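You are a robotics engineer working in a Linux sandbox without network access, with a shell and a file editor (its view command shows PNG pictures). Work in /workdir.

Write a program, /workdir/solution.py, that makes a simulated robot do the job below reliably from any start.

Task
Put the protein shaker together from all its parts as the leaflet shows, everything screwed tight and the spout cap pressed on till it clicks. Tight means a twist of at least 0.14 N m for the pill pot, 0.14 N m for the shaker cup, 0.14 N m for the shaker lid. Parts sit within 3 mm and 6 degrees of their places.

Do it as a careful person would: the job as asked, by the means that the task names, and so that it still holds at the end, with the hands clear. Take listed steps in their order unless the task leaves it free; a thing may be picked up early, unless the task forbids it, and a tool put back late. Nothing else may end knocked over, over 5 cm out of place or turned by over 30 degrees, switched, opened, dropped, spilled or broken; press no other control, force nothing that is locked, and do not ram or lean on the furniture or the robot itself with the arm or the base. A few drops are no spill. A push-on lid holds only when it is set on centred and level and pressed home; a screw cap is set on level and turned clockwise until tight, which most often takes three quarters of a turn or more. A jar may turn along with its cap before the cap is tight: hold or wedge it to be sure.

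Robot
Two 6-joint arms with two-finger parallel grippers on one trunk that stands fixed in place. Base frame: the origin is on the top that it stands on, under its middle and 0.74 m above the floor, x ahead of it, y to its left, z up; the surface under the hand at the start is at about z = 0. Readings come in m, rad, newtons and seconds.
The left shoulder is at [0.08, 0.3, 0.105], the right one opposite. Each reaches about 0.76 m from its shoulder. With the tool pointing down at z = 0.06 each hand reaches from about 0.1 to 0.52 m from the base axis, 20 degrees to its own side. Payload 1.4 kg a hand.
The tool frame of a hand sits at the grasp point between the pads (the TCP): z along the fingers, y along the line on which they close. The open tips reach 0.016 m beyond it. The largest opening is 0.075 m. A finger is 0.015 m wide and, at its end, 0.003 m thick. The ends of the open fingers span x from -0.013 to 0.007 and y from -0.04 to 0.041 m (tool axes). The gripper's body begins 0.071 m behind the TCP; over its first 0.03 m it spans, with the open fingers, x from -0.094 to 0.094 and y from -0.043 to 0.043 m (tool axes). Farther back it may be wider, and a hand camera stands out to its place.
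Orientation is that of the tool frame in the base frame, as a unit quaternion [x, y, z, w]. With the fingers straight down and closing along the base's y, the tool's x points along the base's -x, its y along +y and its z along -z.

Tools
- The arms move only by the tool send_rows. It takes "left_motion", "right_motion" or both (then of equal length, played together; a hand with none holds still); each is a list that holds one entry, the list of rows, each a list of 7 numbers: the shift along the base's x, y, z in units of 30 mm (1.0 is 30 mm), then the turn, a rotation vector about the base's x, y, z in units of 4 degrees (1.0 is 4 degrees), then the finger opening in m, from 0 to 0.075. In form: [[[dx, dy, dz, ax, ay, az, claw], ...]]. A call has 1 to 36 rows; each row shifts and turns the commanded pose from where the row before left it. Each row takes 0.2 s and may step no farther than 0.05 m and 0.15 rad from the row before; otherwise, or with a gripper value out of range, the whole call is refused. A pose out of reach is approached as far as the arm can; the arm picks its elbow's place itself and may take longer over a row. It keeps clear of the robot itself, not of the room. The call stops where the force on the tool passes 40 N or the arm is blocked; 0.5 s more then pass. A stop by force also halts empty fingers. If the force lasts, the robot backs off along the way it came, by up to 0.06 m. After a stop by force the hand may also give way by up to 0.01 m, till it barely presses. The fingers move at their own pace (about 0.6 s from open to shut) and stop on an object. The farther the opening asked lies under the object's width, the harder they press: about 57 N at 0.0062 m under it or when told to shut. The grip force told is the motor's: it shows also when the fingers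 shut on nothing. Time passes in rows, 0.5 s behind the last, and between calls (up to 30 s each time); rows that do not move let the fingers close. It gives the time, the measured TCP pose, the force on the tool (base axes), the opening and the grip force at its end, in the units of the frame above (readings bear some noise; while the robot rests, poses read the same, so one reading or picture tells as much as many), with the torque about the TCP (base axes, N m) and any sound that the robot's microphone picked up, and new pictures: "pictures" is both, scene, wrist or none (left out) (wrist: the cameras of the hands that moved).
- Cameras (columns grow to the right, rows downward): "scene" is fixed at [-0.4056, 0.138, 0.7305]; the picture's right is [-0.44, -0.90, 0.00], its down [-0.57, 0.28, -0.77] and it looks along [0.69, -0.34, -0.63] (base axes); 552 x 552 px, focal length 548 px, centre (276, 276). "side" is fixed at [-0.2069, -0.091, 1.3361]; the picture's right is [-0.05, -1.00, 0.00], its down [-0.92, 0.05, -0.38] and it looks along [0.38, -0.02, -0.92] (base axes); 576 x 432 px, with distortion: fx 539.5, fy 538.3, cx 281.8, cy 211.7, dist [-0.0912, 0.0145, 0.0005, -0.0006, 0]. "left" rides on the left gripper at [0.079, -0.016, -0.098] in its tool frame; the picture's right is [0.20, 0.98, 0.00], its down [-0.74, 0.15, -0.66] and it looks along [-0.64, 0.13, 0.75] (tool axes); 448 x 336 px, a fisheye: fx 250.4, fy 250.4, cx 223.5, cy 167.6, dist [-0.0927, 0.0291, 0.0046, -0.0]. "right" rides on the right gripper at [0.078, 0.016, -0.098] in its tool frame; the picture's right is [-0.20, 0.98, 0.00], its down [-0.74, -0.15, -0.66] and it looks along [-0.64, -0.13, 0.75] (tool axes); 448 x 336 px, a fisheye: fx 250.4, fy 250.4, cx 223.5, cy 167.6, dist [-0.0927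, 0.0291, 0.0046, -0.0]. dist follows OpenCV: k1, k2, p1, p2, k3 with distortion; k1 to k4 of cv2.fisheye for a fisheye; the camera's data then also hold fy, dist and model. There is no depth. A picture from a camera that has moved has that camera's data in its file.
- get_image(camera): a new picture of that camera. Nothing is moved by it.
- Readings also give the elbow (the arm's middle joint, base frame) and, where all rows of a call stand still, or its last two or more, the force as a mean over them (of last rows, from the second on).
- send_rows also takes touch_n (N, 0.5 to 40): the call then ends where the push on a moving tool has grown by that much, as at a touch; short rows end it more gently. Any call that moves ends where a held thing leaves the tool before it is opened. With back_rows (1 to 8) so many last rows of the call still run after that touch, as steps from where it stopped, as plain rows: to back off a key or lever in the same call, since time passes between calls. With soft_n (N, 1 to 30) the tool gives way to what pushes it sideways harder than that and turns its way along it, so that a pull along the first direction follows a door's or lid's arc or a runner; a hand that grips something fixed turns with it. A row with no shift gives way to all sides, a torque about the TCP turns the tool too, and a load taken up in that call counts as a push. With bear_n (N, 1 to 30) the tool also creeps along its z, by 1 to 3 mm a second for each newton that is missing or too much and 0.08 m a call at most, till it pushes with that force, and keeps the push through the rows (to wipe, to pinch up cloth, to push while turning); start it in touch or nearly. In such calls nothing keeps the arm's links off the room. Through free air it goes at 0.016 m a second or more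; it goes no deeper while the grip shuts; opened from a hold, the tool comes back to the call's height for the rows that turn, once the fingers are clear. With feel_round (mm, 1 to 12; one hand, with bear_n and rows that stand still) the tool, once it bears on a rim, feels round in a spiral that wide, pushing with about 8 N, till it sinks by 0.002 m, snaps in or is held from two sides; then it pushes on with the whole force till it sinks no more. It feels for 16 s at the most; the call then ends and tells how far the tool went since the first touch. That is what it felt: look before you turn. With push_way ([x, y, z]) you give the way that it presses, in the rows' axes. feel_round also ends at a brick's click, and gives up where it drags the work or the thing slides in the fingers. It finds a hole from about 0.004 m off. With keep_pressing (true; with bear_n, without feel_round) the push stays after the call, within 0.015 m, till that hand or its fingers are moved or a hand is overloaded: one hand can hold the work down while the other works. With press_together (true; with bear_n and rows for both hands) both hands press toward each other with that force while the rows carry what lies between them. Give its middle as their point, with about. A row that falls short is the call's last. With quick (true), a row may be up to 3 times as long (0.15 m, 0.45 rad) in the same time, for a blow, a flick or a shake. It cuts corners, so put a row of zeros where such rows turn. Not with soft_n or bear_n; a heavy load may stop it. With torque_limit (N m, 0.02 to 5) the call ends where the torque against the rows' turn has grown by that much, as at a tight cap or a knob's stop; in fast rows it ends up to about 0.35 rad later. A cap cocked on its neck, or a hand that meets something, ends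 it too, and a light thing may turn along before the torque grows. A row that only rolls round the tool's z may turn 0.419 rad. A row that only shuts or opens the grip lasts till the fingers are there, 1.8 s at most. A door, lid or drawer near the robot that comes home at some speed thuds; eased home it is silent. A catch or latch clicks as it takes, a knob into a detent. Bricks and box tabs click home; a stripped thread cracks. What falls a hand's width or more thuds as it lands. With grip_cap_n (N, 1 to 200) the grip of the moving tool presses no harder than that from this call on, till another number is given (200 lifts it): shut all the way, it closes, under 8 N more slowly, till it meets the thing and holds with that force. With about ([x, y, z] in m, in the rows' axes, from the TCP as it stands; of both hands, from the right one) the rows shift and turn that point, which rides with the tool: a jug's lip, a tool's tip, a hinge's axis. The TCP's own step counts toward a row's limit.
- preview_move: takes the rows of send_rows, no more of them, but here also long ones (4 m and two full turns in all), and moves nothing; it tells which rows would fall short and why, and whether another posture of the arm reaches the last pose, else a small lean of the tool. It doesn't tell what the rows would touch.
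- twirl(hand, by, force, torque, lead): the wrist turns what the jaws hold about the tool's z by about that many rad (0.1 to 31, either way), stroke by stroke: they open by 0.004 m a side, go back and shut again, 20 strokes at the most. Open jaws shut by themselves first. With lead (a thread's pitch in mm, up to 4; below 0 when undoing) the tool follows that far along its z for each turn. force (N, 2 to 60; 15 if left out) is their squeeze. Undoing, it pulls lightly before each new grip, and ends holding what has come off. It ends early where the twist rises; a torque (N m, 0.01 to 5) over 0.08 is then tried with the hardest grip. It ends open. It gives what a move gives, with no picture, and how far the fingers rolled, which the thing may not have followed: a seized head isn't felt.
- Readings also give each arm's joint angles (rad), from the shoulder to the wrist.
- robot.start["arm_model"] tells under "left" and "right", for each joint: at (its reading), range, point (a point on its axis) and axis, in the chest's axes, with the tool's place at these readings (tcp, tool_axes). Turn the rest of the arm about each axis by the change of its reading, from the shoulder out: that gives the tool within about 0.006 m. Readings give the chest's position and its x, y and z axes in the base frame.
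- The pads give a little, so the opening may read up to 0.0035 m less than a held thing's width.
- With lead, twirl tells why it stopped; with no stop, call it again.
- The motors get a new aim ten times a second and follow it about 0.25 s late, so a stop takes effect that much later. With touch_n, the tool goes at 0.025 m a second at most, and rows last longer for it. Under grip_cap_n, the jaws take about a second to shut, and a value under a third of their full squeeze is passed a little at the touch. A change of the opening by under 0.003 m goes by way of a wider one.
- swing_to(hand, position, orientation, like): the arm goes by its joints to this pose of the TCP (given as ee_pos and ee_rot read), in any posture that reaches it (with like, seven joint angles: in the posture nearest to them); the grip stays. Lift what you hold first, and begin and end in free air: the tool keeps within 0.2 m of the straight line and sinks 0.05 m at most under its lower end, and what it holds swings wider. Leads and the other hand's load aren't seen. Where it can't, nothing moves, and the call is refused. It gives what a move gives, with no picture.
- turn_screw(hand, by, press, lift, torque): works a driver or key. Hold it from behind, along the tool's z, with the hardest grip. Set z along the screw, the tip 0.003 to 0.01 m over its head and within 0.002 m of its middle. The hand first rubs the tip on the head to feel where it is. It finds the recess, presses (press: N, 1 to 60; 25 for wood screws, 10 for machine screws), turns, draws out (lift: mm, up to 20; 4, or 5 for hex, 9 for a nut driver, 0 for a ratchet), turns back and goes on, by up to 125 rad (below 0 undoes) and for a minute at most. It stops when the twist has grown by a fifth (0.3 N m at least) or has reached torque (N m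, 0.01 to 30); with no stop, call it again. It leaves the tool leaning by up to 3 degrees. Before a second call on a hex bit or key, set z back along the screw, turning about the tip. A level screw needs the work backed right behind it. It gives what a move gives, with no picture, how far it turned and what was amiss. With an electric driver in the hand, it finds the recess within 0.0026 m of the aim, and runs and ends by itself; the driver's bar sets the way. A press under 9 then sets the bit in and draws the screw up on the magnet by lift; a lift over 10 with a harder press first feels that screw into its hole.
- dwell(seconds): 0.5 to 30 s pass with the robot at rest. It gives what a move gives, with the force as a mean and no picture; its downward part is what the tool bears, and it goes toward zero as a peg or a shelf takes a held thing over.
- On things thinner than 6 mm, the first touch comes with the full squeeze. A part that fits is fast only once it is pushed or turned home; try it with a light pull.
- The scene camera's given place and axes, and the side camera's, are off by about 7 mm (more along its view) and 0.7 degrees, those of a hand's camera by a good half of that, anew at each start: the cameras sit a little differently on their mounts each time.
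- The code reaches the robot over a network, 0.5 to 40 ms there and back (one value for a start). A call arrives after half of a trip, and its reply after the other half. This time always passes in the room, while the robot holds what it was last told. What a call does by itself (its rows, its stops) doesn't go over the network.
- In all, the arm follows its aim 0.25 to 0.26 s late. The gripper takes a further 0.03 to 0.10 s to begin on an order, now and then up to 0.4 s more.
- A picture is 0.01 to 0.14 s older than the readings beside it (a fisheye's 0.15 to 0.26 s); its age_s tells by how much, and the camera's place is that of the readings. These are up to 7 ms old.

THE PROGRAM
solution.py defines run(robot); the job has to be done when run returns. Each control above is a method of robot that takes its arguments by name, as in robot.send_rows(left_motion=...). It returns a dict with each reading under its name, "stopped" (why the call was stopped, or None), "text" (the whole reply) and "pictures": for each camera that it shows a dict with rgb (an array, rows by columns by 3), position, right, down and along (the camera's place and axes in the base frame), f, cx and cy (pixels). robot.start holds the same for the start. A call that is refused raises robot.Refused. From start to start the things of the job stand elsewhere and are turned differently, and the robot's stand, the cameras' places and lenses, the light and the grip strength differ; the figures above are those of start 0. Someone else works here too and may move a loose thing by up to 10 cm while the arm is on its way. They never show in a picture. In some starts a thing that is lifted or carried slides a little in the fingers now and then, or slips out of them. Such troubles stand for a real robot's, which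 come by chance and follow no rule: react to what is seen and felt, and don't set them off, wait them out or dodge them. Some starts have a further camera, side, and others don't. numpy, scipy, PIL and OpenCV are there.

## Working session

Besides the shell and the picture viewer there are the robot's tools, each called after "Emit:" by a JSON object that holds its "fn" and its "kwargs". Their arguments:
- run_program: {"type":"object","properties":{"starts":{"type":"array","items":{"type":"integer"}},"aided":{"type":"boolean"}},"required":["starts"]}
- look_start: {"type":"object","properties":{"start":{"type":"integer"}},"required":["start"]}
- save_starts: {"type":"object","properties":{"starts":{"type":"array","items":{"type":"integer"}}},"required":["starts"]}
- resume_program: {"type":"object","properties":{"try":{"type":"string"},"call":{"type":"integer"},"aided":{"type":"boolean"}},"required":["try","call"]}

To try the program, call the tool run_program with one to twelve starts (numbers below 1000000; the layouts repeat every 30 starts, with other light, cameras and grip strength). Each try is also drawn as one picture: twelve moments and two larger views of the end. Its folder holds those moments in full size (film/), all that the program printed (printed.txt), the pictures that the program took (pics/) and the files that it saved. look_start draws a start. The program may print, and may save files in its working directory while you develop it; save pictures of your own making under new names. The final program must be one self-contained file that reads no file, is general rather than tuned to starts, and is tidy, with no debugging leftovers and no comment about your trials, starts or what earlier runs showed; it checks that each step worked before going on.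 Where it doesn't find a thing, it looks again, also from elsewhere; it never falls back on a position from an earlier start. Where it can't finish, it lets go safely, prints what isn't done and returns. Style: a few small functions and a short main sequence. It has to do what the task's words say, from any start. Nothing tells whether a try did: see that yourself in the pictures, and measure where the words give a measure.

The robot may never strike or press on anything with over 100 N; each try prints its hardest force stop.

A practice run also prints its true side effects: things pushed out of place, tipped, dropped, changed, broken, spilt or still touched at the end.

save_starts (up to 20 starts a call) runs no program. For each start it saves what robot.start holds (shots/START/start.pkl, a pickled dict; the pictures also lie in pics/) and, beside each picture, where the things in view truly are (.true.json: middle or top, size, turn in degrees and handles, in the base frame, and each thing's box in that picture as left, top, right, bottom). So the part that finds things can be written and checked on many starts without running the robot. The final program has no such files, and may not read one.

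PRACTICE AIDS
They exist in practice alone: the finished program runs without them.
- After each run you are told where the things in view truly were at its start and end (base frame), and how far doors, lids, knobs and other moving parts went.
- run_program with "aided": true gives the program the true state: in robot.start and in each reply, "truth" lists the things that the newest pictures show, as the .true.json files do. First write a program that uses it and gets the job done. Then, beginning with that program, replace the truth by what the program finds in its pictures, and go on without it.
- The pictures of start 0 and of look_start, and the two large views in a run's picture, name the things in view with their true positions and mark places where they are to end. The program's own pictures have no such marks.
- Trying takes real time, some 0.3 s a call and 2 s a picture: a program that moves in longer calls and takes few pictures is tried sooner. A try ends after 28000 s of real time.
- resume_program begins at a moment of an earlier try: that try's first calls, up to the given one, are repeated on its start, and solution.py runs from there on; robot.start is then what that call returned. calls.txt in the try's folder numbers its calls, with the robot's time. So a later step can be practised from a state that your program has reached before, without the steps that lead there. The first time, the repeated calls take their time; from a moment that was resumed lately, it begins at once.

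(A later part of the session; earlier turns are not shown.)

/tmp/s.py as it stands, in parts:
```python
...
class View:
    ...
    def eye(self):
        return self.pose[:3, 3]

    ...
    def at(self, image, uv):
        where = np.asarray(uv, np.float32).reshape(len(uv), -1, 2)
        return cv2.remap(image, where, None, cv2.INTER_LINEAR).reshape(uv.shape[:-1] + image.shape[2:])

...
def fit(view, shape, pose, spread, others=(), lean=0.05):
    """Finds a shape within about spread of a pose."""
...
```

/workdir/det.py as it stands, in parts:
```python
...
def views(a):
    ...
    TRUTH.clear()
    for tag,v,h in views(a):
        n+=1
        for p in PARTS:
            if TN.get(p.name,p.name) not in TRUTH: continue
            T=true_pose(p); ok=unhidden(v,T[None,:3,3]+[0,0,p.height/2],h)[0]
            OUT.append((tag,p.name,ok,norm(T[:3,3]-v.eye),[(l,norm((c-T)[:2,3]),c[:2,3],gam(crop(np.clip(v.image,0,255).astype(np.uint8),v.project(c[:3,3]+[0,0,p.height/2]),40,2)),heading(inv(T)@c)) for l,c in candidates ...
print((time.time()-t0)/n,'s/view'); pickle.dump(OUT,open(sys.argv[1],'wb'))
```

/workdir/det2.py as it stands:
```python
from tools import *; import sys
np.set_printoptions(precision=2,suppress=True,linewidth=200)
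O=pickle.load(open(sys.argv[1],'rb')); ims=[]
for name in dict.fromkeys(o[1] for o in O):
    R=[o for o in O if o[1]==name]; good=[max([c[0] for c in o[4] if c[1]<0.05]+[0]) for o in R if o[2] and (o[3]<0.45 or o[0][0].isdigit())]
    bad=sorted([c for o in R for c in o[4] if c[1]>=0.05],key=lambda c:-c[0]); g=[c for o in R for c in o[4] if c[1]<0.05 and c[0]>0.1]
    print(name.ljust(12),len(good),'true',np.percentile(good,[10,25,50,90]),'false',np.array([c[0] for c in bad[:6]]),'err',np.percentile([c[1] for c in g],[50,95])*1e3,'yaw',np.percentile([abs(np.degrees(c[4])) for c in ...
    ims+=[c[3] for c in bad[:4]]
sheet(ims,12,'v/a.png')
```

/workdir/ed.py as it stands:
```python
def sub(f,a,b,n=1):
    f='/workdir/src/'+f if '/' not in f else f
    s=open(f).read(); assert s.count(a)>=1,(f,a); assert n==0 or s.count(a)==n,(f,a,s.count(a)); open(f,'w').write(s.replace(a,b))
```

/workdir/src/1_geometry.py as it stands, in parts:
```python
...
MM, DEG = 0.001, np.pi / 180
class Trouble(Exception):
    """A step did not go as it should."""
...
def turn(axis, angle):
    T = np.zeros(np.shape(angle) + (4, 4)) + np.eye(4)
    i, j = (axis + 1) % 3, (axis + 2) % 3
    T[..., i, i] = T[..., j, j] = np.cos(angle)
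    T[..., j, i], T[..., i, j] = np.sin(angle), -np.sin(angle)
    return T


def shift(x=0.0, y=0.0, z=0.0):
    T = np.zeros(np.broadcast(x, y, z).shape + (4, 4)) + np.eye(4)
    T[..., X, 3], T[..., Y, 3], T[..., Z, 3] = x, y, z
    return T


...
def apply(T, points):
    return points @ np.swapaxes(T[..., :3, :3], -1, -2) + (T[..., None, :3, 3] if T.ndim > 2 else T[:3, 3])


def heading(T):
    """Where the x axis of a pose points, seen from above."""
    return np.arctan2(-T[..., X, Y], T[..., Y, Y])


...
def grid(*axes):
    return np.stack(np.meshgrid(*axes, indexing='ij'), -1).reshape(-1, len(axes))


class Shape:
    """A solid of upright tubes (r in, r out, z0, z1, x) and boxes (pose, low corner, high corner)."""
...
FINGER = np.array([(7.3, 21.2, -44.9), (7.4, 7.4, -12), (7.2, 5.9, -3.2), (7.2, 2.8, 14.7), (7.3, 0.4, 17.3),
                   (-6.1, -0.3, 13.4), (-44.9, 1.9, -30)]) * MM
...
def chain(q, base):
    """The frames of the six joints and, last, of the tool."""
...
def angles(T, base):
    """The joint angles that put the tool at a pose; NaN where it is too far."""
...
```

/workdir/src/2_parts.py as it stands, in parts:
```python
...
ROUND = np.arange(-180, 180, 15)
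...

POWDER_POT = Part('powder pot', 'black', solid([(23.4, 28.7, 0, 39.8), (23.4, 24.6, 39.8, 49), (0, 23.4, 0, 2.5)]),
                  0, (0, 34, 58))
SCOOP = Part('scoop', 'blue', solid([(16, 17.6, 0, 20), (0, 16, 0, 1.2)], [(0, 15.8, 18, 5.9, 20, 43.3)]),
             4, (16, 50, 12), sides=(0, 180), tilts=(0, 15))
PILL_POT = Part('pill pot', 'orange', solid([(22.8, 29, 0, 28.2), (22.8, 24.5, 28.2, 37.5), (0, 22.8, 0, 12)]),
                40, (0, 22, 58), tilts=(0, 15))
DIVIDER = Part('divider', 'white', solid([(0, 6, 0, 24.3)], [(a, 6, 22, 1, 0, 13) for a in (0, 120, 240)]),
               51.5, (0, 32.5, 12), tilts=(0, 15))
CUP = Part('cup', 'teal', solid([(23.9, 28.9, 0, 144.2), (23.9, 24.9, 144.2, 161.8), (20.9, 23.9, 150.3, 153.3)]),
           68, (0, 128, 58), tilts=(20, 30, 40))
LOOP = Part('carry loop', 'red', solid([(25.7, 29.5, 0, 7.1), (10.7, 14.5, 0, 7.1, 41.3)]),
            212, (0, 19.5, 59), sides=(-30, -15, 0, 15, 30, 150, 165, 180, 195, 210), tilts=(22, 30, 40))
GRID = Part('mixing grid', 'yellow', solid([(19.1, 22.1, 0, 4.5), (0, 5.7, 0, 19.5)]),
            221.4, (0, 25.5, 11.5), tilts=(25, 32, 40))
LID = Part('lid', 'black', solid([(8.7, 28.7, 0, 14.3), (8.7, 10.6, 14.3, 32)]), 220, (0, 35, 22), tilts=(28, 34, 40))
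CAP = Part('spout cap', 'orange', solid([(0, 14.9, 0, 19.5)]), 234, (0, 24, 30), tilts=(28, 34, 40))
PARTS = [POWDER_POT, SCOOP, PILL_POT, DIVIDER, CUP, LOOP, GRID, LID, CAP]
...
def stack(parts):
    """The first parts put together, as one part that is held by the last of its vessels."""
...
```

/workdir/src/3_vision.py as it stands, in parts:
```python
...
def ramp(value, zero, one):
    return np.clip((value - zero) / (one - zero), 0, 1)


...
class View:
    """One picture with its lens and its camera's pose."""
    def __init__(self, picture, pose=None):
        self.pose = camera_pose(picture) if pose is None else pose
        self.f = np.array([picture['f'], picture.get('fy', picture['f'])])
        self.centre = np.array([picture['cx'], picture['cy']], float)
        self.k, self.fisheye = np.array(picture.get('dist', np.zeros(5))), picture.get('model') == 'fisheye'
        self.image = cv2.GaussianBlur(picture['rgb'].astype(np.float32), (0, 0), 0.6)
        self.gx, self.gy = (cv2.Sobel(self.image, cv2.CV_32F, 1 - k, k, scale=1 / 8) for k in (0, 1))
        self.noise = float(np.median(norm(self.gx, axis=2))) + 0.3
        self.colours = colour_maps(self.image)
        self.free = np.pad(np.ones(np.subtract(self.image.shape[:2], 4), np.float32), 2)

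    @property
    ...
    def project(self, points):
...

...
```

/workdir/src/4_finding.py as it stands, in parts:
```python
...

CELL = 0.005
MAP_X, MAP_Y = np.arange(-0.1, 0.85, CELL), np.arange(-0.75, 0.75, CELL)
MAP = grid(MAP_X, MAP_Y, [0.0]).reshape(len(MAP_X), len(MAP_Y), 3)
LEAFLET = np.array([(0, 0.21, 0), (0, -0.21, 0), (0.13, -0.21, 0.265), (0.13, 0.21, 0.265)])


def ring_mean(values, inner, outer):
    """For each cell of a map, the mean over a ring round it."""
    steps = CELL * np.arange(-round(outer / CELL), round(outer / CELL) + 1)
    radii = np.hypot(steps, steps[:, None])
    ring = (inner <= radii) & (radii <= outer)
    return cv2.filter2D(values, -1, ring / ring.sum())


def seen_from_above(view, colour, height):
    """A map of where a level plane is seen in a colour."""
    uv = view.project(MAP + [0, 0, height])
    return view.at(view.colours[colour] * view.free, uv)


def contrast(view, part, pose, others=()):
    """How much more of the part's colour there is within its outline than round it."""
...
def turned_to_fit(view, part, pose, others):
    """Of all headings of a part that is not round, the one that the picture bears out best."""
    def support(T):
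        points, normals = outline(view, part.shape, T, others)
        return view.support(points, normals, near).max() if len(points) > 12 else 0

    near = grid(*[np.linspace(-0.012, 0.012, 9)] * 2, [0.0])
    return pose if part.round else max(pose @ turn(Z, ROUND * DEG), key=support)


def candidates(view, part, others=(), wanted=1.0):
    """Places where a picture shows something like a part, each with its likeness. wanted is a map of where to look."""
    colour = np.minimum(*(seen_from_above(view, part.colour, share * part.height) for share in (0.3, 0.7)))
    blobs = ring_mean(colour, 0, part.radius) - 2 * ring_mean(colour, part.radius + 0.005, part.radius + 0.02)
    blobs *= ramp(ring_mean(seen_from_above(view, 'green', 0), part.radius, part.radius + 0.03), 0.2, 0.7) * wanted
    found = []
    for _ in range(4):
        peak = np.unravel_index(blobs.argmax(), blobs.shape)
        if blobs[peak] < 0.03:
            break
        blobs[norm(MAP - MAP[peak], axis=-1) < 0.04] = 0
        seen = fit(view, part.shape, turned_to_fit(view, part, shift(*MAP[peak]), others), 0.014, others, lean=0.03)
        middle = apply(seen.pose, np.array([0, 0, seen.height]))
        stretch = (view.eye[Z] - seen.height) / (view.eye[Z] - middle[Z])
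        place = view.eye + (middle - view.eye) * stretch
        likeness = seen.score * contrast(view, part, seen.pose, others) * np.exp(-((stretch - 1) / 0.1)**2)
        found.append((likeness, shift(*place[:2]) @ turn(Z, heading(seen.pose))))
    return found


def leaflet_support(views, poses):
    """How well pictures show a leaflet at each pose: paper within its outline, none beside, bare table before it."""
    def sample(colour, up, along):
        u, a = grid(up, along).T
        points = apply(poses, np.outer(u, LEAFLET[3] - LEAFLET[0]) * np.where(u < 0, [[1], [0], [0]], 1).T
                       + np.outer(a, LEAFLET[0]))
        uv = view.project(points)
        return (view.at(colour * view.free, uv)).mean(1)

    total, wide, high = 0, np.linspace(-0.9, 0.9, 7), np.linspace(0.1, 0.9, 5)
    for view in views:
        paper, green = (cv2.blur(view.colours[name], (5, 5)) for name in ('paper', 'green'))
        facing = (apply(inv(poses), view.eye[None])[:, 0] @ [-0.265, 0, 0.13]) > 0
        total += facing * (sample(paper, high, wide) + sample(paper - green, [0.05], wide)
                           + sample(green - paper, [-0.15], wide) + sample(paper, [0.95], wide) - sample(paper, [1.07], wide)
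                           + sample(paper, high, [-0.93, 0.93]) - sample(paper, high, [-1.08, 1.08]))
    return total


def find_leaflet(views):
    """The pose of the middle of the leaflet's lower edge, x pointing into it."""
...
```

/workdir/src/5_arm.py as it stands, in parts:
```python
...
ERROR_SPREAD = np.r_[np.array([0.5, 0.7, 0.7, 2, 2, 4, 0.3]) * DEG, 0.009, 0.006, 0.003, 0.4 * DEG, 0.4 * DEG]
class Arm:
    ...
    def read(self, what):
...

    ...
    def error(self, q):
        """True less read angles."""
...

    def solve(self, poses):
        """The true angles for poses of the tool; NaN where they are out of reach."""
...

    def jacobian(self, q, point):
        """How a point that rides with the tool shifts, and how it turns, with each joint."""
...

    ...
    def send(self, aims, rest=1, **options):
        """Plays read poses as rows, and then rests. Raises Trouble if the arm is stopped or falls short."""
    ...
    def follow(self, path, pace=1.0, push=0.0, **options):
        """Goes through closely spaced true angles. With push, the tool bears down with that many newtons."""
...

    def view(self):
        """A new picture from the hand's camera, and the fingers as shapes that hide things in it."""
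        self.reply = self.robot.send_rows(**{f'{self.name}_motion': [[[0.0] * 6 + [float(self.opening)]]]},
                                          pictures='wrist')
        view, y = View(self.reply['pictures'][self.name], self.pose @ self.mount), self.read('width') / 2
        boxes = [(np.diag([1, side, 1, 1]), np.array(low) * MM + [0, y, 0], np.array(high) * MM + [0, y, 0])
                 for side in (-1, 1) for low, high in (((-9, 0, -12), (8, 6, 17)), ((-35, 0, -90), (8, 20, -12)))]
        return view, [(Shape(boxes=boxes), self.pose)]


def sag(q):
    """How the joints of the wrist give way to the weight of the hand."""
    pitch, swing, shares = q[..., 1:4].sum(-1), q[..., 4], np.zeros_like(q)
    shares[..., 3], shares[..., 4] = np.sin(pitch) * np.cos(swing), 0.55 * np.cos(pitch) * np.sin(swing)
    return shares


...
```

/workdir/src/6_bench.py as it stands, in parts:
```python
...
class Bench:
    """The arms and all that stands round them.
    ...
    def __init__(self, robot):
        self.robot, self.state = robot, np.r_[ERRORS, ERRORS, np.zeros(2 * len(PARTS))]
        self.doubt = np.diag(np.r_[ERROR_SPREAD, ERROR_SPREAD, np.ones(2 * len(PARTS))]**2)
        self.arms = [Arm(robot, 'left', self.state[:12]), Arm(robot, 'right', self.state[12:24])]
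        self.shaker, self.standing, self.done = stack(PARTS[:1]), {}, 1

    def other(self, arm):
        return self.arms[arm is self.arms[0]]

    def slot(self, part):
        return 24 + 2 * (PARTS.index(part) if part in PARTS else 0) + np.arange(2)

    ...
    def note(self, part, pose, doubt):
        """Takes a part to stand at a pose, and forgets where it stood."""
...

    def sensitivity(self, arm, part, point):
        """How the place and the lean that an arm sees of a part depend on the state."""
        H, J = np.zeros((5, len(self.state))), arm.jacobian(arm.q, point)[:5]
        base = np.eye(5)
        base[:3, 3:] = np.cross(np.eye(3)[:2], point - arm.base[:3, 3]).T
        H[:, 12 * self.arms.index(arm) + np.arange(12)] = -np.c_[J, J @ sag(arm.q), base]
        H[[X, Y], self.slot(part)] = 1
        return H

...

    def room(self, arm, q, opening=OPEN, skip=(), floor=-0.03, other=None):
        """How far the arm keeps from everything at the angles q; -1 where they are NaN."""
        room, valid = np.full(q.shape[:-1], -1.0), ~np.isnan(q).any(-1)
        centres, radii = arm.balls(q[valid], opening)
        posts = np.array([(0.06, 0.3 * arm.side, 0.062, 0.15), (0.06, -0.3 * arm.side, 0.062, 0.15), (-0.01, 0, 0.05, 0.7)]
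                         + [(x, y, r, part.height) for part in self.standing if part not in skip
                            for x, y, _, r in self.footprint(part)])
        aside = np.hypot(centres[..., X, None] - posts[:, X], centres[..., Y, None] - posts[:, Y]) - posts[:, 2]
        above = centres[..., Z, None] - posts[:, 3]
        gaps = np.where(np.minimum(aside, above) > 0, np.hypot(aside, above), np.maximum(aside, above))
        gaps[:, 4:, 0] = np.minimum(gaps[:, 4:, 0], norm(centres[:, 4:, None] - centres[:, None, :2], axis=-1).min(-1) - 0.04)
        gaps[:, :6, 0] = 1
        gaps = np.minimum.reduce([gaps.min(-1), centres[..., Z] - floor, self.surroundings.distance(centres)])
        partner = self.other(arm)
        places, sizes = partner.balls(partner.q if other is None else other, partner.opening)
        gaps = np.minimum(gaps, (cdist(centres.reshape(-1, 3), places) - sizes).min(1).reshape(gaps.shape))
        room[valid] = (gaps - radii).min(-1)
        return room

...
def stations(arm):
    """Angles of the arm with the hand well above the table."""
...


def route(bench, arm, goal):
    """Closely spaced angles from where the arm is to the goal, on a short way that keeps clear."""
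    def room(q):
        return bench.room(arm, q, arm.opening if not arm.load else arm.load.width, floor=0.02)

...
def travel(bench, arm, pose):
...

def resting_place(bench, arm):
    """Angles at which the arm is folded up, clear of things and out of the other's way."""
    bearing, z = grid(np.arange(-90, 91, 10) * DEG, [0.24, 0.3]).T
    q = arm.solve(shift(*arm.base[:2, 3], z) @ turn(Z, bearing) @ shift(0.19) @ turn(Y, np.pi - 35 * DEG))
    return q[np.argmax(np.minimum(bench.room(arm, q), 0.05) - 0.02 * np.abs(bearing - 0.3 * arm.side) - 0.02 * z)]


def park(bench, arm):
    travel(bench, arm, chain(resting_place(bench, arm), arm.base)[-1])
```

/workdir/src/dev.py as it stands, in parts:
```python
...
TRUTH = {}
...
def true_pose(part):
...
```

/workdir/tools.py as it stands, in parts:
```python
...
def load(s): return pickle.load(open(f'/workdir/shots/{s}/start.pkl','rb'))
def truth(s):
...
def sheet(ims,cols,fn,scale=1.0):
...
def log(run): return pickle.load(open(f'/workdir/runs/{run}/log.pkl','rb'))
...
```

View /workdir/v/c.png

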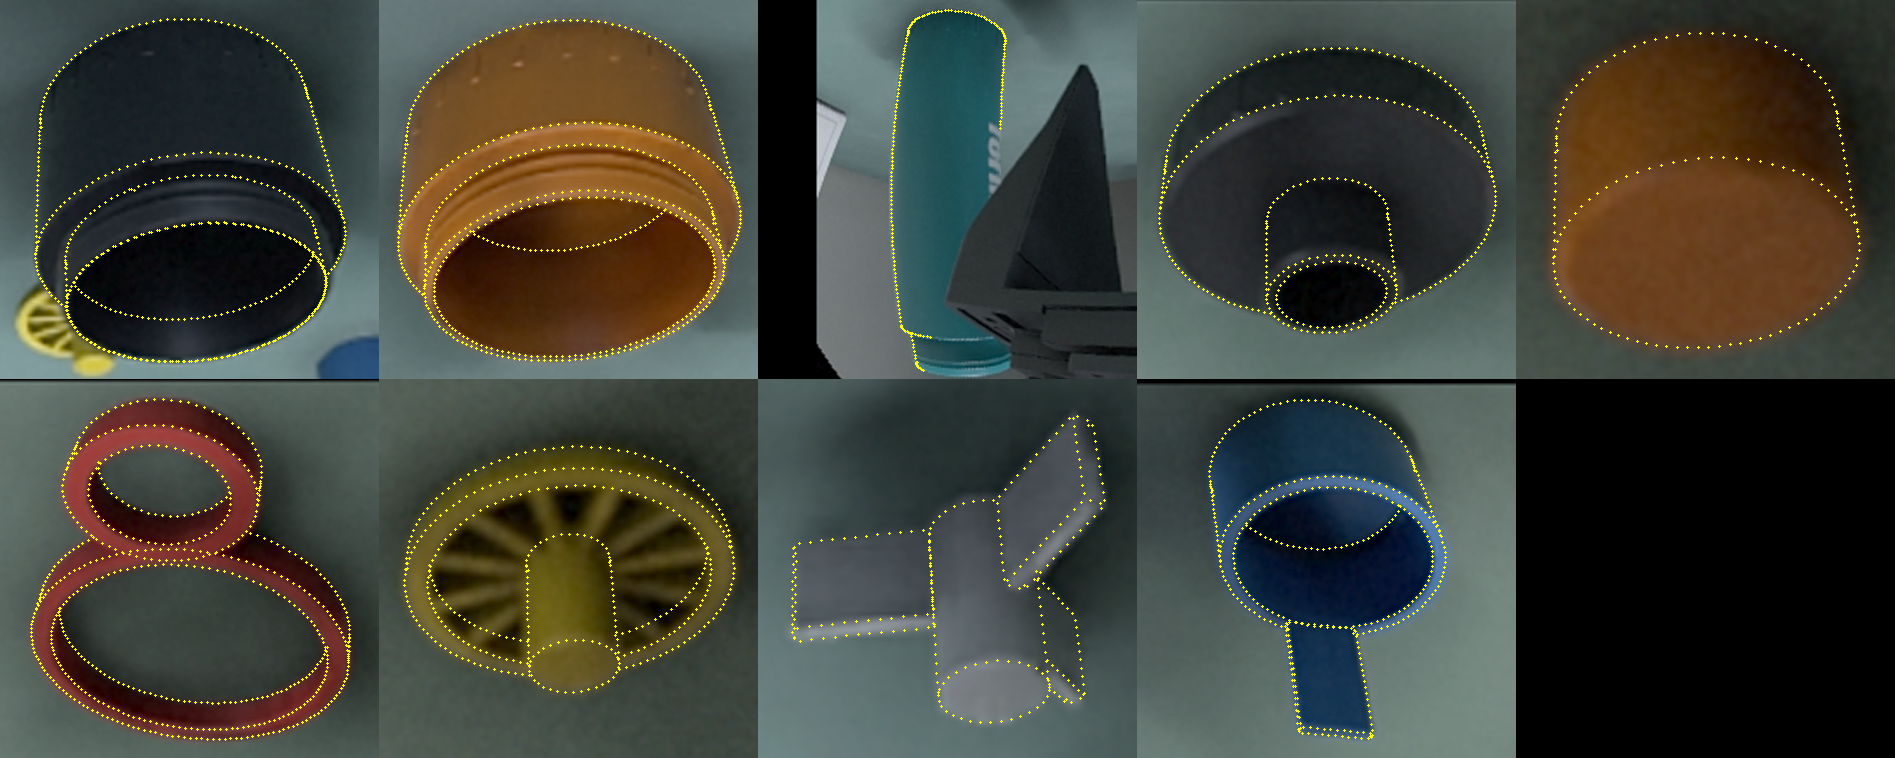

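```bash
cd /workdir && python3 - <<'E'
from ed import sub
P='2_parts.py'
sub(P,"[(23.4, 28.7, 0, 39.8), (23.4, 24.6, 39.8, 49), (0, 23.4, 0, 2.5)]","[(23.1, 28.8, 0, 39.2), (23.1, 24.3, 39.2, 48.7), (0, 23.1, 0, 2.7)]")
sub(P,"[(16, 17.6, 0, 20), (0, 16, 0, 1.2)], [(0, 15.8, 18, 5.9, 20, 43.3)]","[(15.7, 17.9, 0, 20.3), (0, 15.7, 0, 1.2)], [(0, 15.3, 17.3, 5.9, 20.3, 41.7)]")
sub(P,"[(22.8, 29, 0, 28.2), (22.8, 24.5, 28.2, 37.5), (0, 22.8, 0, 12)]","[(22.9, 29, 0, 27.9), (22.9, 24.4, 27.9, 37.4), (0, 22.9, 0, 11.8)]")
sub(P,"[(0, 6, 0, 24.3)], [(a, 6, 22, 1, 0, 13)","[(0, 6, 0, 23.7)], [(a, 6, 21.8, 1.2, 0, 12.9)")
sub(P,"[(23.9, 28.9, 0, 144.2), (23.9, 24.9, 144.2, 161.8), (20.9, 23.9, 150.3, 153.3)]","[(23.2, 28.8, 0, 144.2), (23.2, 24.6, 144.2, 162), (20.3, 23.2, 150.6, 153.6)]")
sub(P,"[(25.7, 29.5, 0, 7.1), (10.7, 14.5, 0, 7.1, 41.3)]","[(25.8, 29.6, 0, 7), (10.6, 14.6, 0, 7, 41.4)]")
sub(P,"[(19.1, 22.1, 0, 4.5), (0, 5.7, 0, 19.5)]","[(19.1, 22.2, 0, 4.3), (0, 5.7, 0, 19)]")
sub(P,"[(8.7, 28.7, 0, 14.3), (8.7, 10.6, 14.3, 32)]","[(8.8, 28.9, 0, 13.8), (8.8, 10.5, 13.8, 31.5)]")
sub(P,"[(0, 14.9, 0, 19.5)]","[(0, 14.9, 0, 18.9)]")
E
cat > t.py <<'E'
from tools import *; import sys,time
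REPLAY=True
exec(''.join(open(f).read() for f in sorted(glob.glob('src/[1-5]_*.py')))); run=None; exec(open('src/dev.py').read()); np.set_printoptions(precision=2)
for part in (DIVIDER,LOOP,LID):
  for s in range(0,6):
    st=load(s); TRUTH.update(truth(s)); view=View(st['pictures']['side' if part is LID else 'scene']); T=true_pose(part)
    colour = np.minimum(*(seen_from_above(view, part.colour, share * part.height) for share in (0.3, 0.7)))
    blobs = ring_mean(colour, 0, part.radius) - 2 * ring_mean(colour, part.radius + 0.005, part.radius + 0.02)
    blobs *= ramp(ring_mean(seen_from_above(view, 'green', 0), part.radius, part.radius + 0.03), 0.2, 0.7)
    near=norm(MAP-T[:3,3],axis=-1)<0.04; f=fit(view,part.shape,T,0.025)
    print(part.name,s,'%.3f %.3f'%(blobs[near].max(),blobs[~near].max()),'score %.2f contrast %.2f'%(f.score,contrast(view,part,f.pose)),[(round(float(l),2),(c-T)[:2,3]) for l,c in candidates(view,part)][:2])
E
python3 t.py
```

```text
divider 0 0.093 0.307 score 0.45 contrast 0.37 [(0.04, array([ 0.74, -0.18])), (0.06, array([ 0.73, -0.04]))]
divider 1 0.189 0.386 score 0.33 contrast 0.43 [(0.04, array([ 0.45, -0.39])), (0.04, array([ 0.47, -0.18]))]
divider 2 0.165 0.215 score 0.46 contrast 0.34 [(0.1, array([ 0.55, -0.15])), (0.07, array([0.18, 0.12]))]
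divider 3 0.146 0.189 score 0.47 contrast 0.51 [(-0.02, array([-0.18, -0.77])), (0.24, array([0.01, 0.02]))]
divider 4 0.157 0.502 score 0.53 contrast 0.58 [(0.02, array([ 0.74, -0.36])), (0.3, array([-0.  ,  0.01]))]
divider 5 0.268 0.161 score 0.44 contrast 0.63 [(0.28, array([-0.  , -0.02])), (0.01, array([-0.51,  0.42]))]
carry loop 0 0.274 0.231 score 0.54 contrast 0.84 [(-0.0, array([ 0.03, -0.02])), (0.05, array([ 0.06, -0.34]))]
carry loop 1 0.202 0.321 score 0.48 contrast 0.84 [(0.04, array([ 0.23, -0.23])), (0.01, array([-0.03,  0.02]))]
carry loop 2 0.264 0.291 score 0.57 contrast 0.82 [(0.04, array([-0.04, -0.02])), (0.01, array([ 0.01, -0.31]))]
carry loop 3 0.220 0.024 score 0.56 contrast 0.87 [(0.02, array([-0.01,  0.01])), (0.48, array([0.01, 0.03]))]
carry loop 4 0.276 0.896 score 0.45 contrast 0.80 [(0.03, array([ 0.03, -0.32])), (0.17, array([0.  , 0.01]))]
carry loop 5 0.143 0.265 score 0.52 contrast 0.77 [(0.02, array([-0.  , -0.04])), (0.02, array([ 0.2 , -0.55]))]
lid 0 0.597 0.856 score 0.51 contrast 0.73 [(0.19, array([-0.06,  0.27])), (0.38, array([0.  , 0.02]))]
lid 1 0.123 0.810 score 0.47 contrast 0.06 [(0.07, array([-0.1 ,  0.12])), (0.0, array([ 0.6 , -0.21]))]
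lid 2 0.650 0.519 score 0.44 contrast 0.57 [(0.25, array([-0.01, -0.01])), (0.06, array([-0.16,  0.01]))]
lid 3 -0.000 -0.000 score 0.52 contrast 0.45 []
lid 4 0.053 0.872 score 0.17 contrast 0.06 [(0.2, array([-0.05,  0.15])), (0.05, array([-0.34,  0.5 ]))]
lid 5 0.124 0.901 score 0.32 contrast 0.38 [(0.19, array([-0.19,  0.17])), (0.04, array([-0.39,  0.5 ]))]
```

```bash
cd /workdir && python3 - <<'E'
s=open('src/4_finding.py').read()
a=s.index('def ring_mean'); b=s.index('def seen_from_above'); s=s[:a]+s[b:]
a=s.index('def candidates'); b=s.index('def leaflet_support')
s=s[:a]+'''def blobs(view, part, wanted):
    """The middles of the patches of a part's colour and about its size, the likeliest first."""
    patches = (cv2.blur(seen_from_above(view, part.colour, part.height / 2), (2, 2)) > 0.35).astype(np.uint8)
    _, _, boxes, middles = cv2.connectedComponentsWithStats(patches)
    found = []
    for box, (j, i) in zip(boxes[1:], np.round(middles[1:]).astype(int)):
        slant = norm((MAP[i, j] - view.eye)[:2]) / (view.eye[Z] - part.height / 2)
        misfit = abs(np.log(CELL * box[2:4].max() / (part.radius + part.reach + 0.6 * slant * part.height)))
        if misfit < 0.8 and wanted(MAP[i, j]):
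            found.append((misfit, i, j))
    return [MAP[i, j] for _, i, j in sorted(found)]


def candidates(view, part, others, wanted):
    """Where a picture shows something like a part, at places that are wanted: (likeness, pose) for each."""
    found = []
    for blob in blobs(view, part, wanted)[:5]:
        pose = turned_to_fit(view, part, shift(*blob), others)
        seen = fit(view, part.shape, pose, 0.012 + 0.12 * part.height, others, lean=0.03)
        middle = apply(seen.pose, np.array([0, 0, seen.height]))
        stretch = (view.eye[Z] - seen.height) / (view.eye[Z] - middle[Z])
        place = view.eye + (middle - view.eye) * stretch
        likeness = seen.score * contrast(view, part, seen.pose, others) * np.exp(-((stretch - 1) / 0.12)**2)
        found.append((likeness, shift(*place[:2]) @ turn(Z, heading(seen.pose))))
    return found


'''+s[b:]
s=s.replace("CELL = 0.005","CELL = 0.004").replace("return pose if part.round else max(pose @ turn(Z, ROUND * DEG), key=support)","poses = pose @ turn(Z, ROUND * DEG) @ shift((part.radius - part.reach) / 2)\n    return pose if part.round else max(poses, key=support)")
s=s.replace("np.linspace(-0.012, 0.012, 9)","np.linspace(-0.012, 0.012, 11)")
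s=s.replace("""    uv = view.project(MAP + [0, 0, height])
    return view.at(view.colours[colour] * view.free, uv)""","""    return view.at(view.colours[colour] * view.free, view.project(MAP + [0, 0, height]))""")
open('src/4_finding.py','w').write(s)
s=open('det.py').read()
s=s.replace("candidates(v,p,h)","candidates(v,p,h,W)").replace("    for tag,v,h in views(a):\n","    LF=None\n    for tag,v,h in views(a):\n        if LF is None: st=load(int(a)) if a.isdigit() else log(a)[0][2]; LF=find_leaflet([View(st['pictures'][c]) for c in('scene','side')])[0]; LB=(Shape(boxes=[(turn(Y,0.456),np.array([0,-0.21,0]),np.array([0.01,0.21,0.295]))]),LF); W=lambda p:apply(inv(LF),p)[0]<0.01 and min(norm(p[:2]-[0.06,y]) for y in(-.3,.3))<0.78\n        h=h+[LB]\n")
open('det.py','w').write(s)
E
(python3 det.py /tmp/d2 014_start9 014_start0 015_start3 015_start12 015_start4 & python3 det.py /tmp/d1 $(seq 0 29); wait); python3 det2.py /tmp/d1 2>&1 | tail -9; cp v/a.png v/b.png;  python3 det2.py /tmp/d2 2>&1 | tail -9; python3 -c "
from tools import *
sheet([np.array(Image.open('v/'+k+'.png')) for k in 'ba'],1,'v/c.png',0.7)"
```

```text
0.8343223055203756 s/view
1.1658649404843648 s/view
powder pot   60 true [0.   0.34 0.41 0.54] false [0.34 0.27 0.24 0.23 0.22 0.22] err [ 9.73 27.54] yaw 
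scoop        60 true [0.1  0.28 0.36 0.44] false [0.31 0.24 0.2  0.18 0.17 0.17] err [10.89 24.04] yaw [ 37.96  79.4  159.03]
pill pot     60 true [0.25 0.39 0.44 0.52] false [0.19 0.19 0.18 0.18 0.18 0.17] err [ 9.09 23.98] yaw 
divider      60 true [0.   0.   0.07 0.27] false [0.13 0.1  0.1  0.09 0.09 0.07] err [12.67 29.2 ] yaw 
cup          60 true [0.01 0.22 0.39 0.49] false [ 0.47  0.11  0.01  0.01  0.   -0.  ] err [ 9.2 23.6] yaw 
carry loop   60 true [0.   0.11 0.29 0.54] false [0.09 0.08 0.07 0.06 0.06 0.06] err [11.21 29.17] yaw [0.92 3.1  6.38]
mixing grid  60 true [0.11 0.17 0.23 0.32] false [0.12 0.08 0.08 0.07 0.06 0.06] err [ 9.18 21.39] yaw 
lid          60 true [0.   0.   0.38 0.6 ] false [0.27 0.26 0.23 0.23 0.22 0.21] err [ 9.84 23.21] yaw 
spout cap    60 true [0.3  0.49 0.57 0.67] false [0.19 0.19 0.14 0.14 0.13 0.12] err [ 9.1  21.52] yaw 
powder pot   41 true [0.   0.   0.34 0.47] false [0.18 0.18 0.17 0.16 0.15 0.15] err [12.21 28.88] yaw 
scoop        33 true [0.   0.23 0.29 0.38] false [0.26 0.25 0.25 0.24 0.22 0.21] err [15.71 43.66] yaw [ 15.47  40.36 123.76]
pill pot     36 true [0.21 0.34 0.41 0.51] false [0.22 0.22 0.21 0.15 0.14 0.14] err [20.99 34.34] yaw 
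divider      41 true [0.   0.   0.   0.21] false [0.24 0.21 0.12 0.11 0.11 0.1 ] err [14.43 39.2 ] yaw 
cup          16 true [0.   0.   0.   0.14] false [0.09 0.08 0.04 0.04 0.04 0.03] err [24.8  27.52] yaw 
carry loop   31 true [0.22 0.32 0.43 0.55] false [0.24 0.2  0.19 0.15 0.15 0.13] err [20.51 44.88] yaw [ 3.17  5.76 77.42]
mixing grid  40 true [0.14 0.21 0.27 0.34] false [0.24 0.21 0.16 0.13 0.11 0.1 ] err [15.12 36.77] yaw 
lid          28 true [0.   0.27 0.42 0.55] false [0.32 0.25 0.19 0.17 0.15 0.15] err [15.84 39.59] yaw 
spout cap    42 true [0.36 0.48 0.58 0.66] false [0.38 0.36 0.29 0.25 0.23 0.17] err [10.63 40.07] yaw 
```

View /workdir/v/c.png

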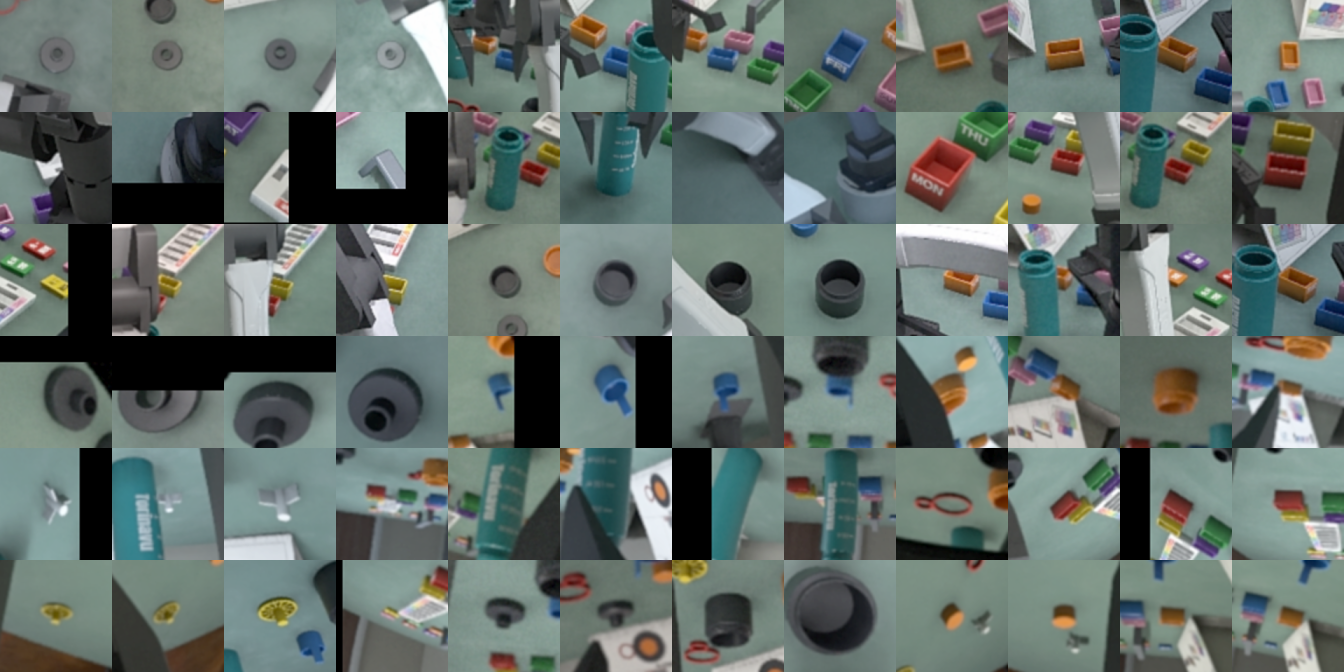

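```bash
cd /workdir && python3 - <<'E'
from ed import sub
sub('4_finding.py','''    patches = (cv2.blur(seen_from_above(view, part.colour, part.height / 2), (2, 2)) > 0.35).astype(np.uint8)
''','''    low = min(part.height / 2, 0.025)
    colour = np.minimum(*(seen_from_above(view, part.colour, z) for z in (low, max(low, part.height - 0.05))))
    patches = cv2.morphologyEx((colour > 0.4).astype(np.uint8), cv2.MORPH_CLOSE, np.ones((3, 3)))
''')
sub('4_finding.py','''        slant = norm((MAP[i, j] - view.eye)[:2]) / (view.eye[Z] - part.height / 2)
        misfit = abs(np.log(CELL * box[2:4].max() / (part.radius + part.reach + 0.6 * slant * part.height)))
''','''        slant = norm((MAP[i, j] - view.eye)[:2]) / view.eye[Z]
        misfit = abs(np.log(CELL * box[2:4].max() / (part.radius + part.reach + slant * low)))
''')
E
cat > t.py <<'E'
from tools import *; import sys,time
REPLAY=True
exec(''.join(open(f).read() for f in sorted(glob.glob('src/[1-5]_*.py')))); run=None; exec(open('src/dev.py').read()); np.set_printoptions(precision=3)
for part in (DIVIDER,):
  for s in range(0,12):
    st=load(s); TRUTH.update(truth(s)); view=View(st['pictures']['scene']); T=true_pose(part)
    B=blobs(view,part,lambda p:p[0]<0.6); d=[norm(b-T[:3,3]) for b in B]; f=fit(view,part.shape,T,0.025)
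    print(s,len(B),np.argmin(d),'%.3f'%min(d),'score %.2f contrast %.2f'%(f.score,contrast(view,part,f.pose)),[(round(float(l),2),(c-T)[:2,3]) for l,c in candidates(view,part,[],lambda p:norm(p-T[:3,3])<0.05)][:2])
E
python3 t.py
```

```text
0 5 1 0.002 score 0.45 contrast 0.37 [(0.17, array([-0.003,  0.001]))]
1 6 3 0.018 score 0.33 contrast 0.43 [(0.17, array([-0.008,  0.015]))]
2 4 0 0.016 score 0.46 contrast 0.34 [(0.17, array([-0.019,  0.004]))]
3 7 4 0.018 score 0.47 contrast 0.51 [(0.23, array([0.005, 0.02 ]))]
4 12 9 0.010 score 0.53 contrast 0.58 [(0.3, array([-0.001,  0.008]))]
5 10 4 0.017 score 0.44 contrast 0.63 [(0.28, array([-0.003, -0.016]))]
6 7 2 0.014 score 0.48 contrast 0.43 [(0.19, array([ 0.012, -0.009]))]
7 6 1 0.020 score 0.60 contrast 0.45 [(0.26, array([0.012, 0.018]))]
8 3 1 0.019 score 0.55 contrast 0.46 [(0.24, array([ 0.004, -0.017]))]
9 6 1 0.022 score 0.45 contrast 0.30 [(0.14, array([-0.019,  0.015]))]
10 4 3 0.006 score 0.52 contrast 0.40 [(0.21, array([ 0.003, -0.003]))]
11 14 6 0.002 score 0.50 contrast 0.34 [(0.18, array([-0.004,  0.004]))]
```

```bash
cd /workdir && python3 - <<'E'
from ed import sub
# ---- finding
sub('4_finding.py','''    found = []
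    for box, (j, i) in''','''    found, green = [], cv2.blur(seen_from_above(view, 'green', 0), (round(2 * part.radius / CELL) + 12,) * 2)
    for box, (j, i) in''')
sub('4_finding.py',"found.append((misfit, i, j))","found.append((misfit - 2 * green[i, j], i, j))")
sub('4_finding.py',"for blob in blobs(view, part, wanted)[:5]:","for blob in blobs(view, part, wanted)[:4]:")
s=open('src/4_finding.py').read()
a=s.index('def leaflet_support')
s=s[:a]+'''def leaflet_support(view, poses):
    """How well a picture shows a leaflet at each pose: paper within its outline, none round it, table before it."""
    def sample(colour, up, along):
        up, along = grid(up, along).T
        points = np.c_[0.13 * up * np.where(up < 0, 2, 1), 0.21 * along, 0.265 * np.maximum(up, 0)]
        return view.at(colour * view.free, view.project(apply(poses, points))).mean(1)

    wide, high = np.linspace(-0.9, 0.9, 7), np.linspace(0.1, 0.9, 5)
    paper, green = (cv2.blur(view.colours[name], (5, 5)) for name in ('paper', 'green'))
    facing = apply(inv(poses), view.eye[None])[:, 0] @ [-0.265, 0, 0.13] > 0
    return facing * (sample(paper, high, wide) + sample(paper - green, [0.04], wide)
                     + sample(green - paper, [-0.05], wide) + sample(paper, [0.95], wide) - sample(paper, [1.06], wide)
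                     + sample(paper, high, [-0.94, 0.94]) - sample(paper, high, [-1.07, 1.07]))


class Surroundings:
    """The leaflets, the wall behind them, and low clutter wherever the table has not been seen bare.

    The leaflet's pose is at the middle of its lower edge, with x pointing into it. A second one stands to its right."""

    BOARD = Shape(boxes=[(turn(Y, np.arctan2(0.13, 0.265)), np.array([0, -1.0, 0]), np.array([0.01, 0.21, 0.295]))])

    def __init__(self, views):
        self.leaflet, self.bare = np.eye(4), np.zeros(MAP.shape[:2], np.uint8)
        self.place_leaflet(views, np.arange(0.2, 0.7, 0.02), np.arange(-0.4, 0.6, 0.02), np.arange(-30, 121, 5))
        self.review(views)
        self.mark_bare(False)

    def place_leaflet(self, views, *ranges):
        x, y, angle = grid(*ranges).T
        poses = self.leaflet @ shift(x, y) @ turn(Z, angle * DEG)
        self.leaflet = poses[np.argmax(sum(leaflet_support(view, poses) for view in views))]

    def review(self, views):
        self.place_leaflet(views, *[np.linspace(-0.04, 0.04, 17)] * 2, np.arange(-6, 7))

    def mark_bare(self, cells):
        self.bare |= cells
        self.clear = CELL * cv2.distanceTransform(np.pad(self.bare[1:-1, 1:-1], 1), cv2.DIST_L2, 5)

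    def in_front(self, point):
        x, y, _ = apply(inv(self.leaflet), point)
        return x < (0.01 if y < 0.21 else 0.19) and min(norm(point[:2] - [0.06, y]) for y in (-0.3, 0.3)) < 0.8

    def distance(self, points):
        x, y, z = np.moveaxis(apply(inv(self.leaflet), points), -1, 0)
        board = np.maximum.reduce([(0.13 * z - 0.265 * x) / 0.295, z - 0.265, y - 0.21])
        cell = np.clip(np.round((points - MAP[0, 0])[..., :2] / CELL).astype(int), 0, np.subtract(self.bare.shape, 1))
        clutter = np.hypot(self.clear[cell[..., X], cell[..., Y]], np.maximum(z - 0.03, 0))
        return np.minimum.reduce([board - 0.01, 0.19 - x, 0.6 - y, clutter])
'''
s=s.replace("LEAFLET = np.array([(0, 0.21, 0), (0, -0.21, 0), (0.13, -0.21, 0.265), (0.13, 0.21, 0.265)])\n","")
open('src/4_finding.py','w').write(s)
# ---- arm
s=open('src/5_arm.py').read()
a=s.index('    def view(self):'); b=s.index('def sag(')
s=s[:a]+'''    def view(self, fresh=True):
        """A picture from the hand's camera, with the hand itself masked out."""
        if fresh:
            self.send([], pictures='wrist')
        view = View(self.reply['pictures'][self.name], self.mount)
        finger = np.vstack([FINGER, [(0.008, 0.022, -0.07), (-0.045, 0, -0.07)]]) + [0, self.read('width') / 2, 0]
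        for body in (finger, finger * [1, -1, 1], grid([-0.09, 0.008], np.linspace(-0.06, 0.06, 5), [-0.068, -0.1])):
            cv2.fillConvexPoly(view.free, cv2.convexHull(np.round(view.project(body)).astype(np.int32)), 0)
        view.free = cv2.erode(view.free, np.ones((3, 3)))
        view.arm, view.read = self, angles(self.reading, self.plinth)
        self.place(view)
        return view

    def place(self, view):
        """Sets the camera's pose of one of this arm's pictures by what is known now, and gives its true angles."""
        q = view.read + self.error(view.read)
        view.pose = chain(q, self.base)[-1] @ self.mount
        return q


'''+s[b:]
open('src/5_arm.py','w').write(s)
sub('3_vision.py','''        self.free = np.pad(np.ones(np.subtract(self.image.shape[:2], 4), np.float32), 2)
''','''        self.free, self.arm = np.pad(np.ones(np.subtract(self.image.shape[:2], 4), np.float32), 2), None
        if self.fisheye:
            rows, columns = np.indices(self.free.shape)
            self.free[np.hypot(columns - self.centre[0], rows - self.centre[1]) > 0.96 * self.f[0]] = 0
''')
s=open('src/6_bench.py').read()
a=s.index('    def sensitivity('); b=s.index('    def room(')
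s=s[:a]+'''    def sensitivity(self, view, part, point):
        """How the place and the lean that a hand's camera sees of a part depend on the state."""
        arm, q = view.arm, view.arm.place(view)
        H, J, base = np.zeros((5, len(self.state))), arm.jacobian(q, point)[:5], np.eye(5)
        base[:3, 3:] = np.cross(np.eye(3)[:2], point - arm.base[:3, 3]).T
        H[:, 12 * self.arms.index(arm) + np.arange(12)] = -np.c_[J, J @ sag(q), base]
        H[[X, Y], self.slot(part)] = 1
        return H

    def learn(self, view, part, seen):
        """Takes in a sighting of a part that stands on the table, unless it cannot be one."""
        point = apply(seen.pose, np.array([0, 0, seen.height]))
        H, ray = self.sensitivity(view, part, point), np.r_[point - view.eye, 0, 0]
        miss = np.r_[point - self.pose(part)[:3, 3] - [0, 0, seen.height], -seen.pose[Y, Z], seen.pose[X, Z]]
        noise = seen.doubt + np.outer(ray, ray) * 0.012**2 + np.diag([(0.0045 * norm(ray))**2] * 3 + [0.015**2] * 2)
        weights = inv(H @ self.doubt @ H.T + noise)
        if miss @ weights @ miss > 25:
            return False
        gain = self.doubt @ H.T @ weights
        self.state += gain @ miss
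        self.doubt -= gain @ H @ self.doubt
        self.standing[part] = self.standing[part] if part.round else heading(seen.pose)
        return True

    def hiding(self, but):
        """The shapes that may hide things in a picture."""
        return [(Surroundings.BOARD, self.surroundings.leaflet)] + [
            (part.shape, self.pose(part)) for part in self.standing if part not in but]

    def measure(self, view, near=0.42):
        """Measures the parts that a hand's picture shows where they are thought to be, and names them."""
        seen = set()
        self.doubt[range(24), range(24)] += (0.01 * np.tile(ERROR_SPREAD, 2))**2
        for part in sorted(self.standing, key=lambda p: norm(self.pose(p)[:3, 3] - view.eye)):
            pose = self.pose(part)
            H = self.sensitivity(view, part, pose[:3, 3])[:3]
            if norm(pose[:3, 3] + [0, 0, part.height] - view.eye) < near:
                spread = 0.004 + 2 * np.sqrt(np.trace(H @ self.doubt @ H.T))
                sighting = fit(view, part.shape, pose, min(spread, 0.03), self.hiding([part]))
                if sighting.score > 0.33 and self.learn(view, part, sighting):
                    seen.add(part)
        view.arm.place(view)
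        return seen

    def map_table(self, view):
        """Marks the table as bare where a hand's picture shows it so, and round the parts."""
        bare = (seen_from_above(view, 'green', 0) > 0.5) & (norm(MAP - view.eye, axis=-1) < 0.6)
        for part in self.standing:
            bare |= norm(MAP - self.pose(part)[:3, 3], axis=-1) < part.reach + 0.03
        self.surroundings.mark_bare(bare)

'''+s[b:]
s=s.replace('''        self.shaker, self.standing, self.done = stack(PARTS[:1]), {}, 1
''','''        self.shaker, self.standing, self.done = stack(PARTS[:1]), {}, 1
        self.fixed = [name for name in ('scene', 'side') if name in robot.start['pictures']]
        self.views = [View(robot.start['pictures'][name]) for name in self.fixed]
        self.views += [arm.view(fresh=False) for arm in self.arms]
        self.surroundings = Surroundings(self.views)
''')
a=s.index('def resting_place(')
s=s[:a]+'''def resting_place(bench, arm):
    """Angles at which the arm is folded up, clear of things and out of the other's way."""
    bearing, reach, z, tilt = grid(np.arange(-90, 91, 10) * DEG, [0.15, 0.19], [0.24, 0.3, 0.36], [35 * DEG, 50 * DEG]).T
    poses = shift(*arm.base[:2, 3], z) @ turn(Z, bearing) @ shift(reach) @ turn(Y, np.pi - tilt)
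    q, away = arm.solve(poses), np.minimum(arm.side * poses[:, Y, 3], 0.35)
    return q[np.argmax(np.minimum(bench.room(arm, q), 0.04) + 0.15 * away - 0.01 * np.abs(bearing) - 0.02 * z)]


def park(bench, arm):
    travel(bench, arm, chain(arm.rest, arm.base)[-1])


# ---------------------------------------------------------------- looking for the parts

def identify(bench, parts, views):
    """Notes each part where most of the pictures show it; of two parts that claim one place, the likelier."""
    claims, others = [], bench.hiding(parts)
    taken = [bench.pose(part)[:3, 3] for part in bench.standing if part not in parts]
    for part in parts:
        found = [(k, *candidate) for k, view in enumerate(views)
                 for candidate in candidates(view, part, others, bench.surroundings.in_front) if candidate[0] > 0.08]
        for _, own, pose in found:
            votes = {k: like for k, like, T in sorted(found, key=lambda f: f[1]) if norm((T - pose)[:3, 3]) < 0.04}
            claims.append((sum(like**2 for like in votes.values()) + own**2, part, pose))
    missing = set(parts)
    for weight, part, pose in sorted(claims, key=lambda claim: -claim[0]):
        if part in missing and weight > 0.04 and all(norm(pose[:3, 3] - place) > 0.045 for place in taken):
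            bench.note(part, pose, 0.02)
            missing.remove(part)
            taken.append(pose[:3, 3])
    for part in missing:
        bench.standing.pop(part, None)


def look_round(bench, arm, points, count, been):
    """Takes pictures of points on the table from several sides, the least seen first."""
    views, weights = [], np.ones(len(points))
    for _ in range(count):
        q = stations(arm)
        q = q[bench.room(arm, q, floor=0.05 if CUP in bench.standing or bench.done > 4 else 0.17) > 0.03]
        x, y, z = np.moveaxis(apply(inv(chain(q, arm.base)[-1] @ arm.mount), points), -1, 0)
        shown = (np.abs(x) < z) & (-0.65 * z < y) & (y < np.where(np.abs(x) < 0.15 * z, 0.4, -0.1) * z)
        worth = shown * ramp(np.sqrt(x**2 + y**2 + z**2), 0.6, 0.25)
        k = np.argmax(np.sqrt(worth @ weights + 0.01) * np.minimum(cdist(q, been + [arm.q]).min(1), 1.5))
        been.append(q[k])
        weights *= 1 - 0.6 * worth[k]
        arm.follow(route(bench, arm, q[k]), rest=2)
        views.append(arm.view())
    park(bench, arm)
    return views


def search(bench, parts, count):
    """Finds parts and measures their places, looking from further places while one is missing."""
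    middle = grid(np.arange(0.15, 0.5, 0.15), [-0.15, 0.15], [0.0])
    anywhere = np.array([p for p in MAP[::20, ::20].reshape(-1, 3) if bench.surroundings.in_front(p)])
    been, views = {arm: [] for arm in bench.arms}, []
    for attempt in range(3):
        for arm in bench.arms:
            park(bench, arm)
        views += [View(bench.robot.get_image(camera=name)['pictures'][name]) for name in bench.fixed]
        identify(bench, parts, views)
        points = [bench.pose(part)[:3, 3] for part in parts if part in bench.standing]
        points = np.vstack(points + [anywhere if attempt or not points else middle[:len(points) - 1]])
        close = [view for arm in bench.arms for view in look_round(bench, arm, points, count + attempt, been[arm])]
        views += close
        identify(bench, parts, views)
        seen = set().union(*(bench.measure(view) for view in close))
        for view in close:
            view.arm.place(view)
            bench.map_table(view)
        parts = [part for part in parts if part not in seen]
        if not parts:
            return views
    if not set(parts) <= set(bench.standing):
        raise Trouble('cannot find the ' + ' or the '.join(part.name for part in parts))
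    return views


def survey(bench):
    """Finds everything, and with that the errors of the arms."""
    parts = [bench.shaker] + PARTS[1:]
    identify(bench, parts, bench.views)
    for arm in bench.arms:
        arm.rest = resting_place(bench, arm)
    bench.surroundings.review(search(bench, parts, 6))
    for arm in bench.arms:
        arm.rest = resting_place(bench, arm)
        park(bench, arm)
'''
s=s.replace("gaps = np.minimum(gaps, (cdist(centres.reshape(-1, 3), places) - sizes).min(1).reshape(gaps.shape))",
"""apart = (cdist(centres.reshape(-1, 3), places) - sizes).min(1).reshape(gaps.shape)
        gaps = np.minimum(gaps, apart - 0.018)""")
s=s.replace("floor=0.02)","floor=0.02 if CUP in bench.standing or bench.done > 4 or arm.load else 0.17)")
open('src/6_bench.py','w').write(s)
E
cat > src/x.py <<'E'
def run(robot):
    bench = Bench(robot)
    survey(bench)
    if TRUTH:
        E = np.array([(bench.pose(p) - true_pose(p))[:2, 3] for p in bench.standing]) * 1e3
        print('mean', np.median(E, 0), {p.name: round(norm(e - np.median(E, 0))) for p, e in zip(bench.standing, E)})
        print('yaw', [round(np.degrees(heading(inv(true_pose(p)) @ bench.pose(p)))) for p in (SCOOP, LOOP, DIVIDER)], 'rest', [a.pose[:3, 3] * 1e3 for a in bench.arms])
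        if 'leaflet' in TRUTH:
            t = TRUTH['leaflet']; D = inv(shift(*t['centre'][:2]) @ turn(Z, np.radians(t['yaw'] + 90)) @ shift(-0.0965)) @ bench.surroundings.leaflet
            print('leaflet', D[:2, 3] * 1e3, np.degrees(heading(D)).round())
    cv2.imwrite('bare.png', bench.surroundings.bare[::-1, ::-1] * 255)
E
mv src/7_task.py src/old_task.py; ./build.sh src/x.py src/dev.py
```

```text
(no output)
```

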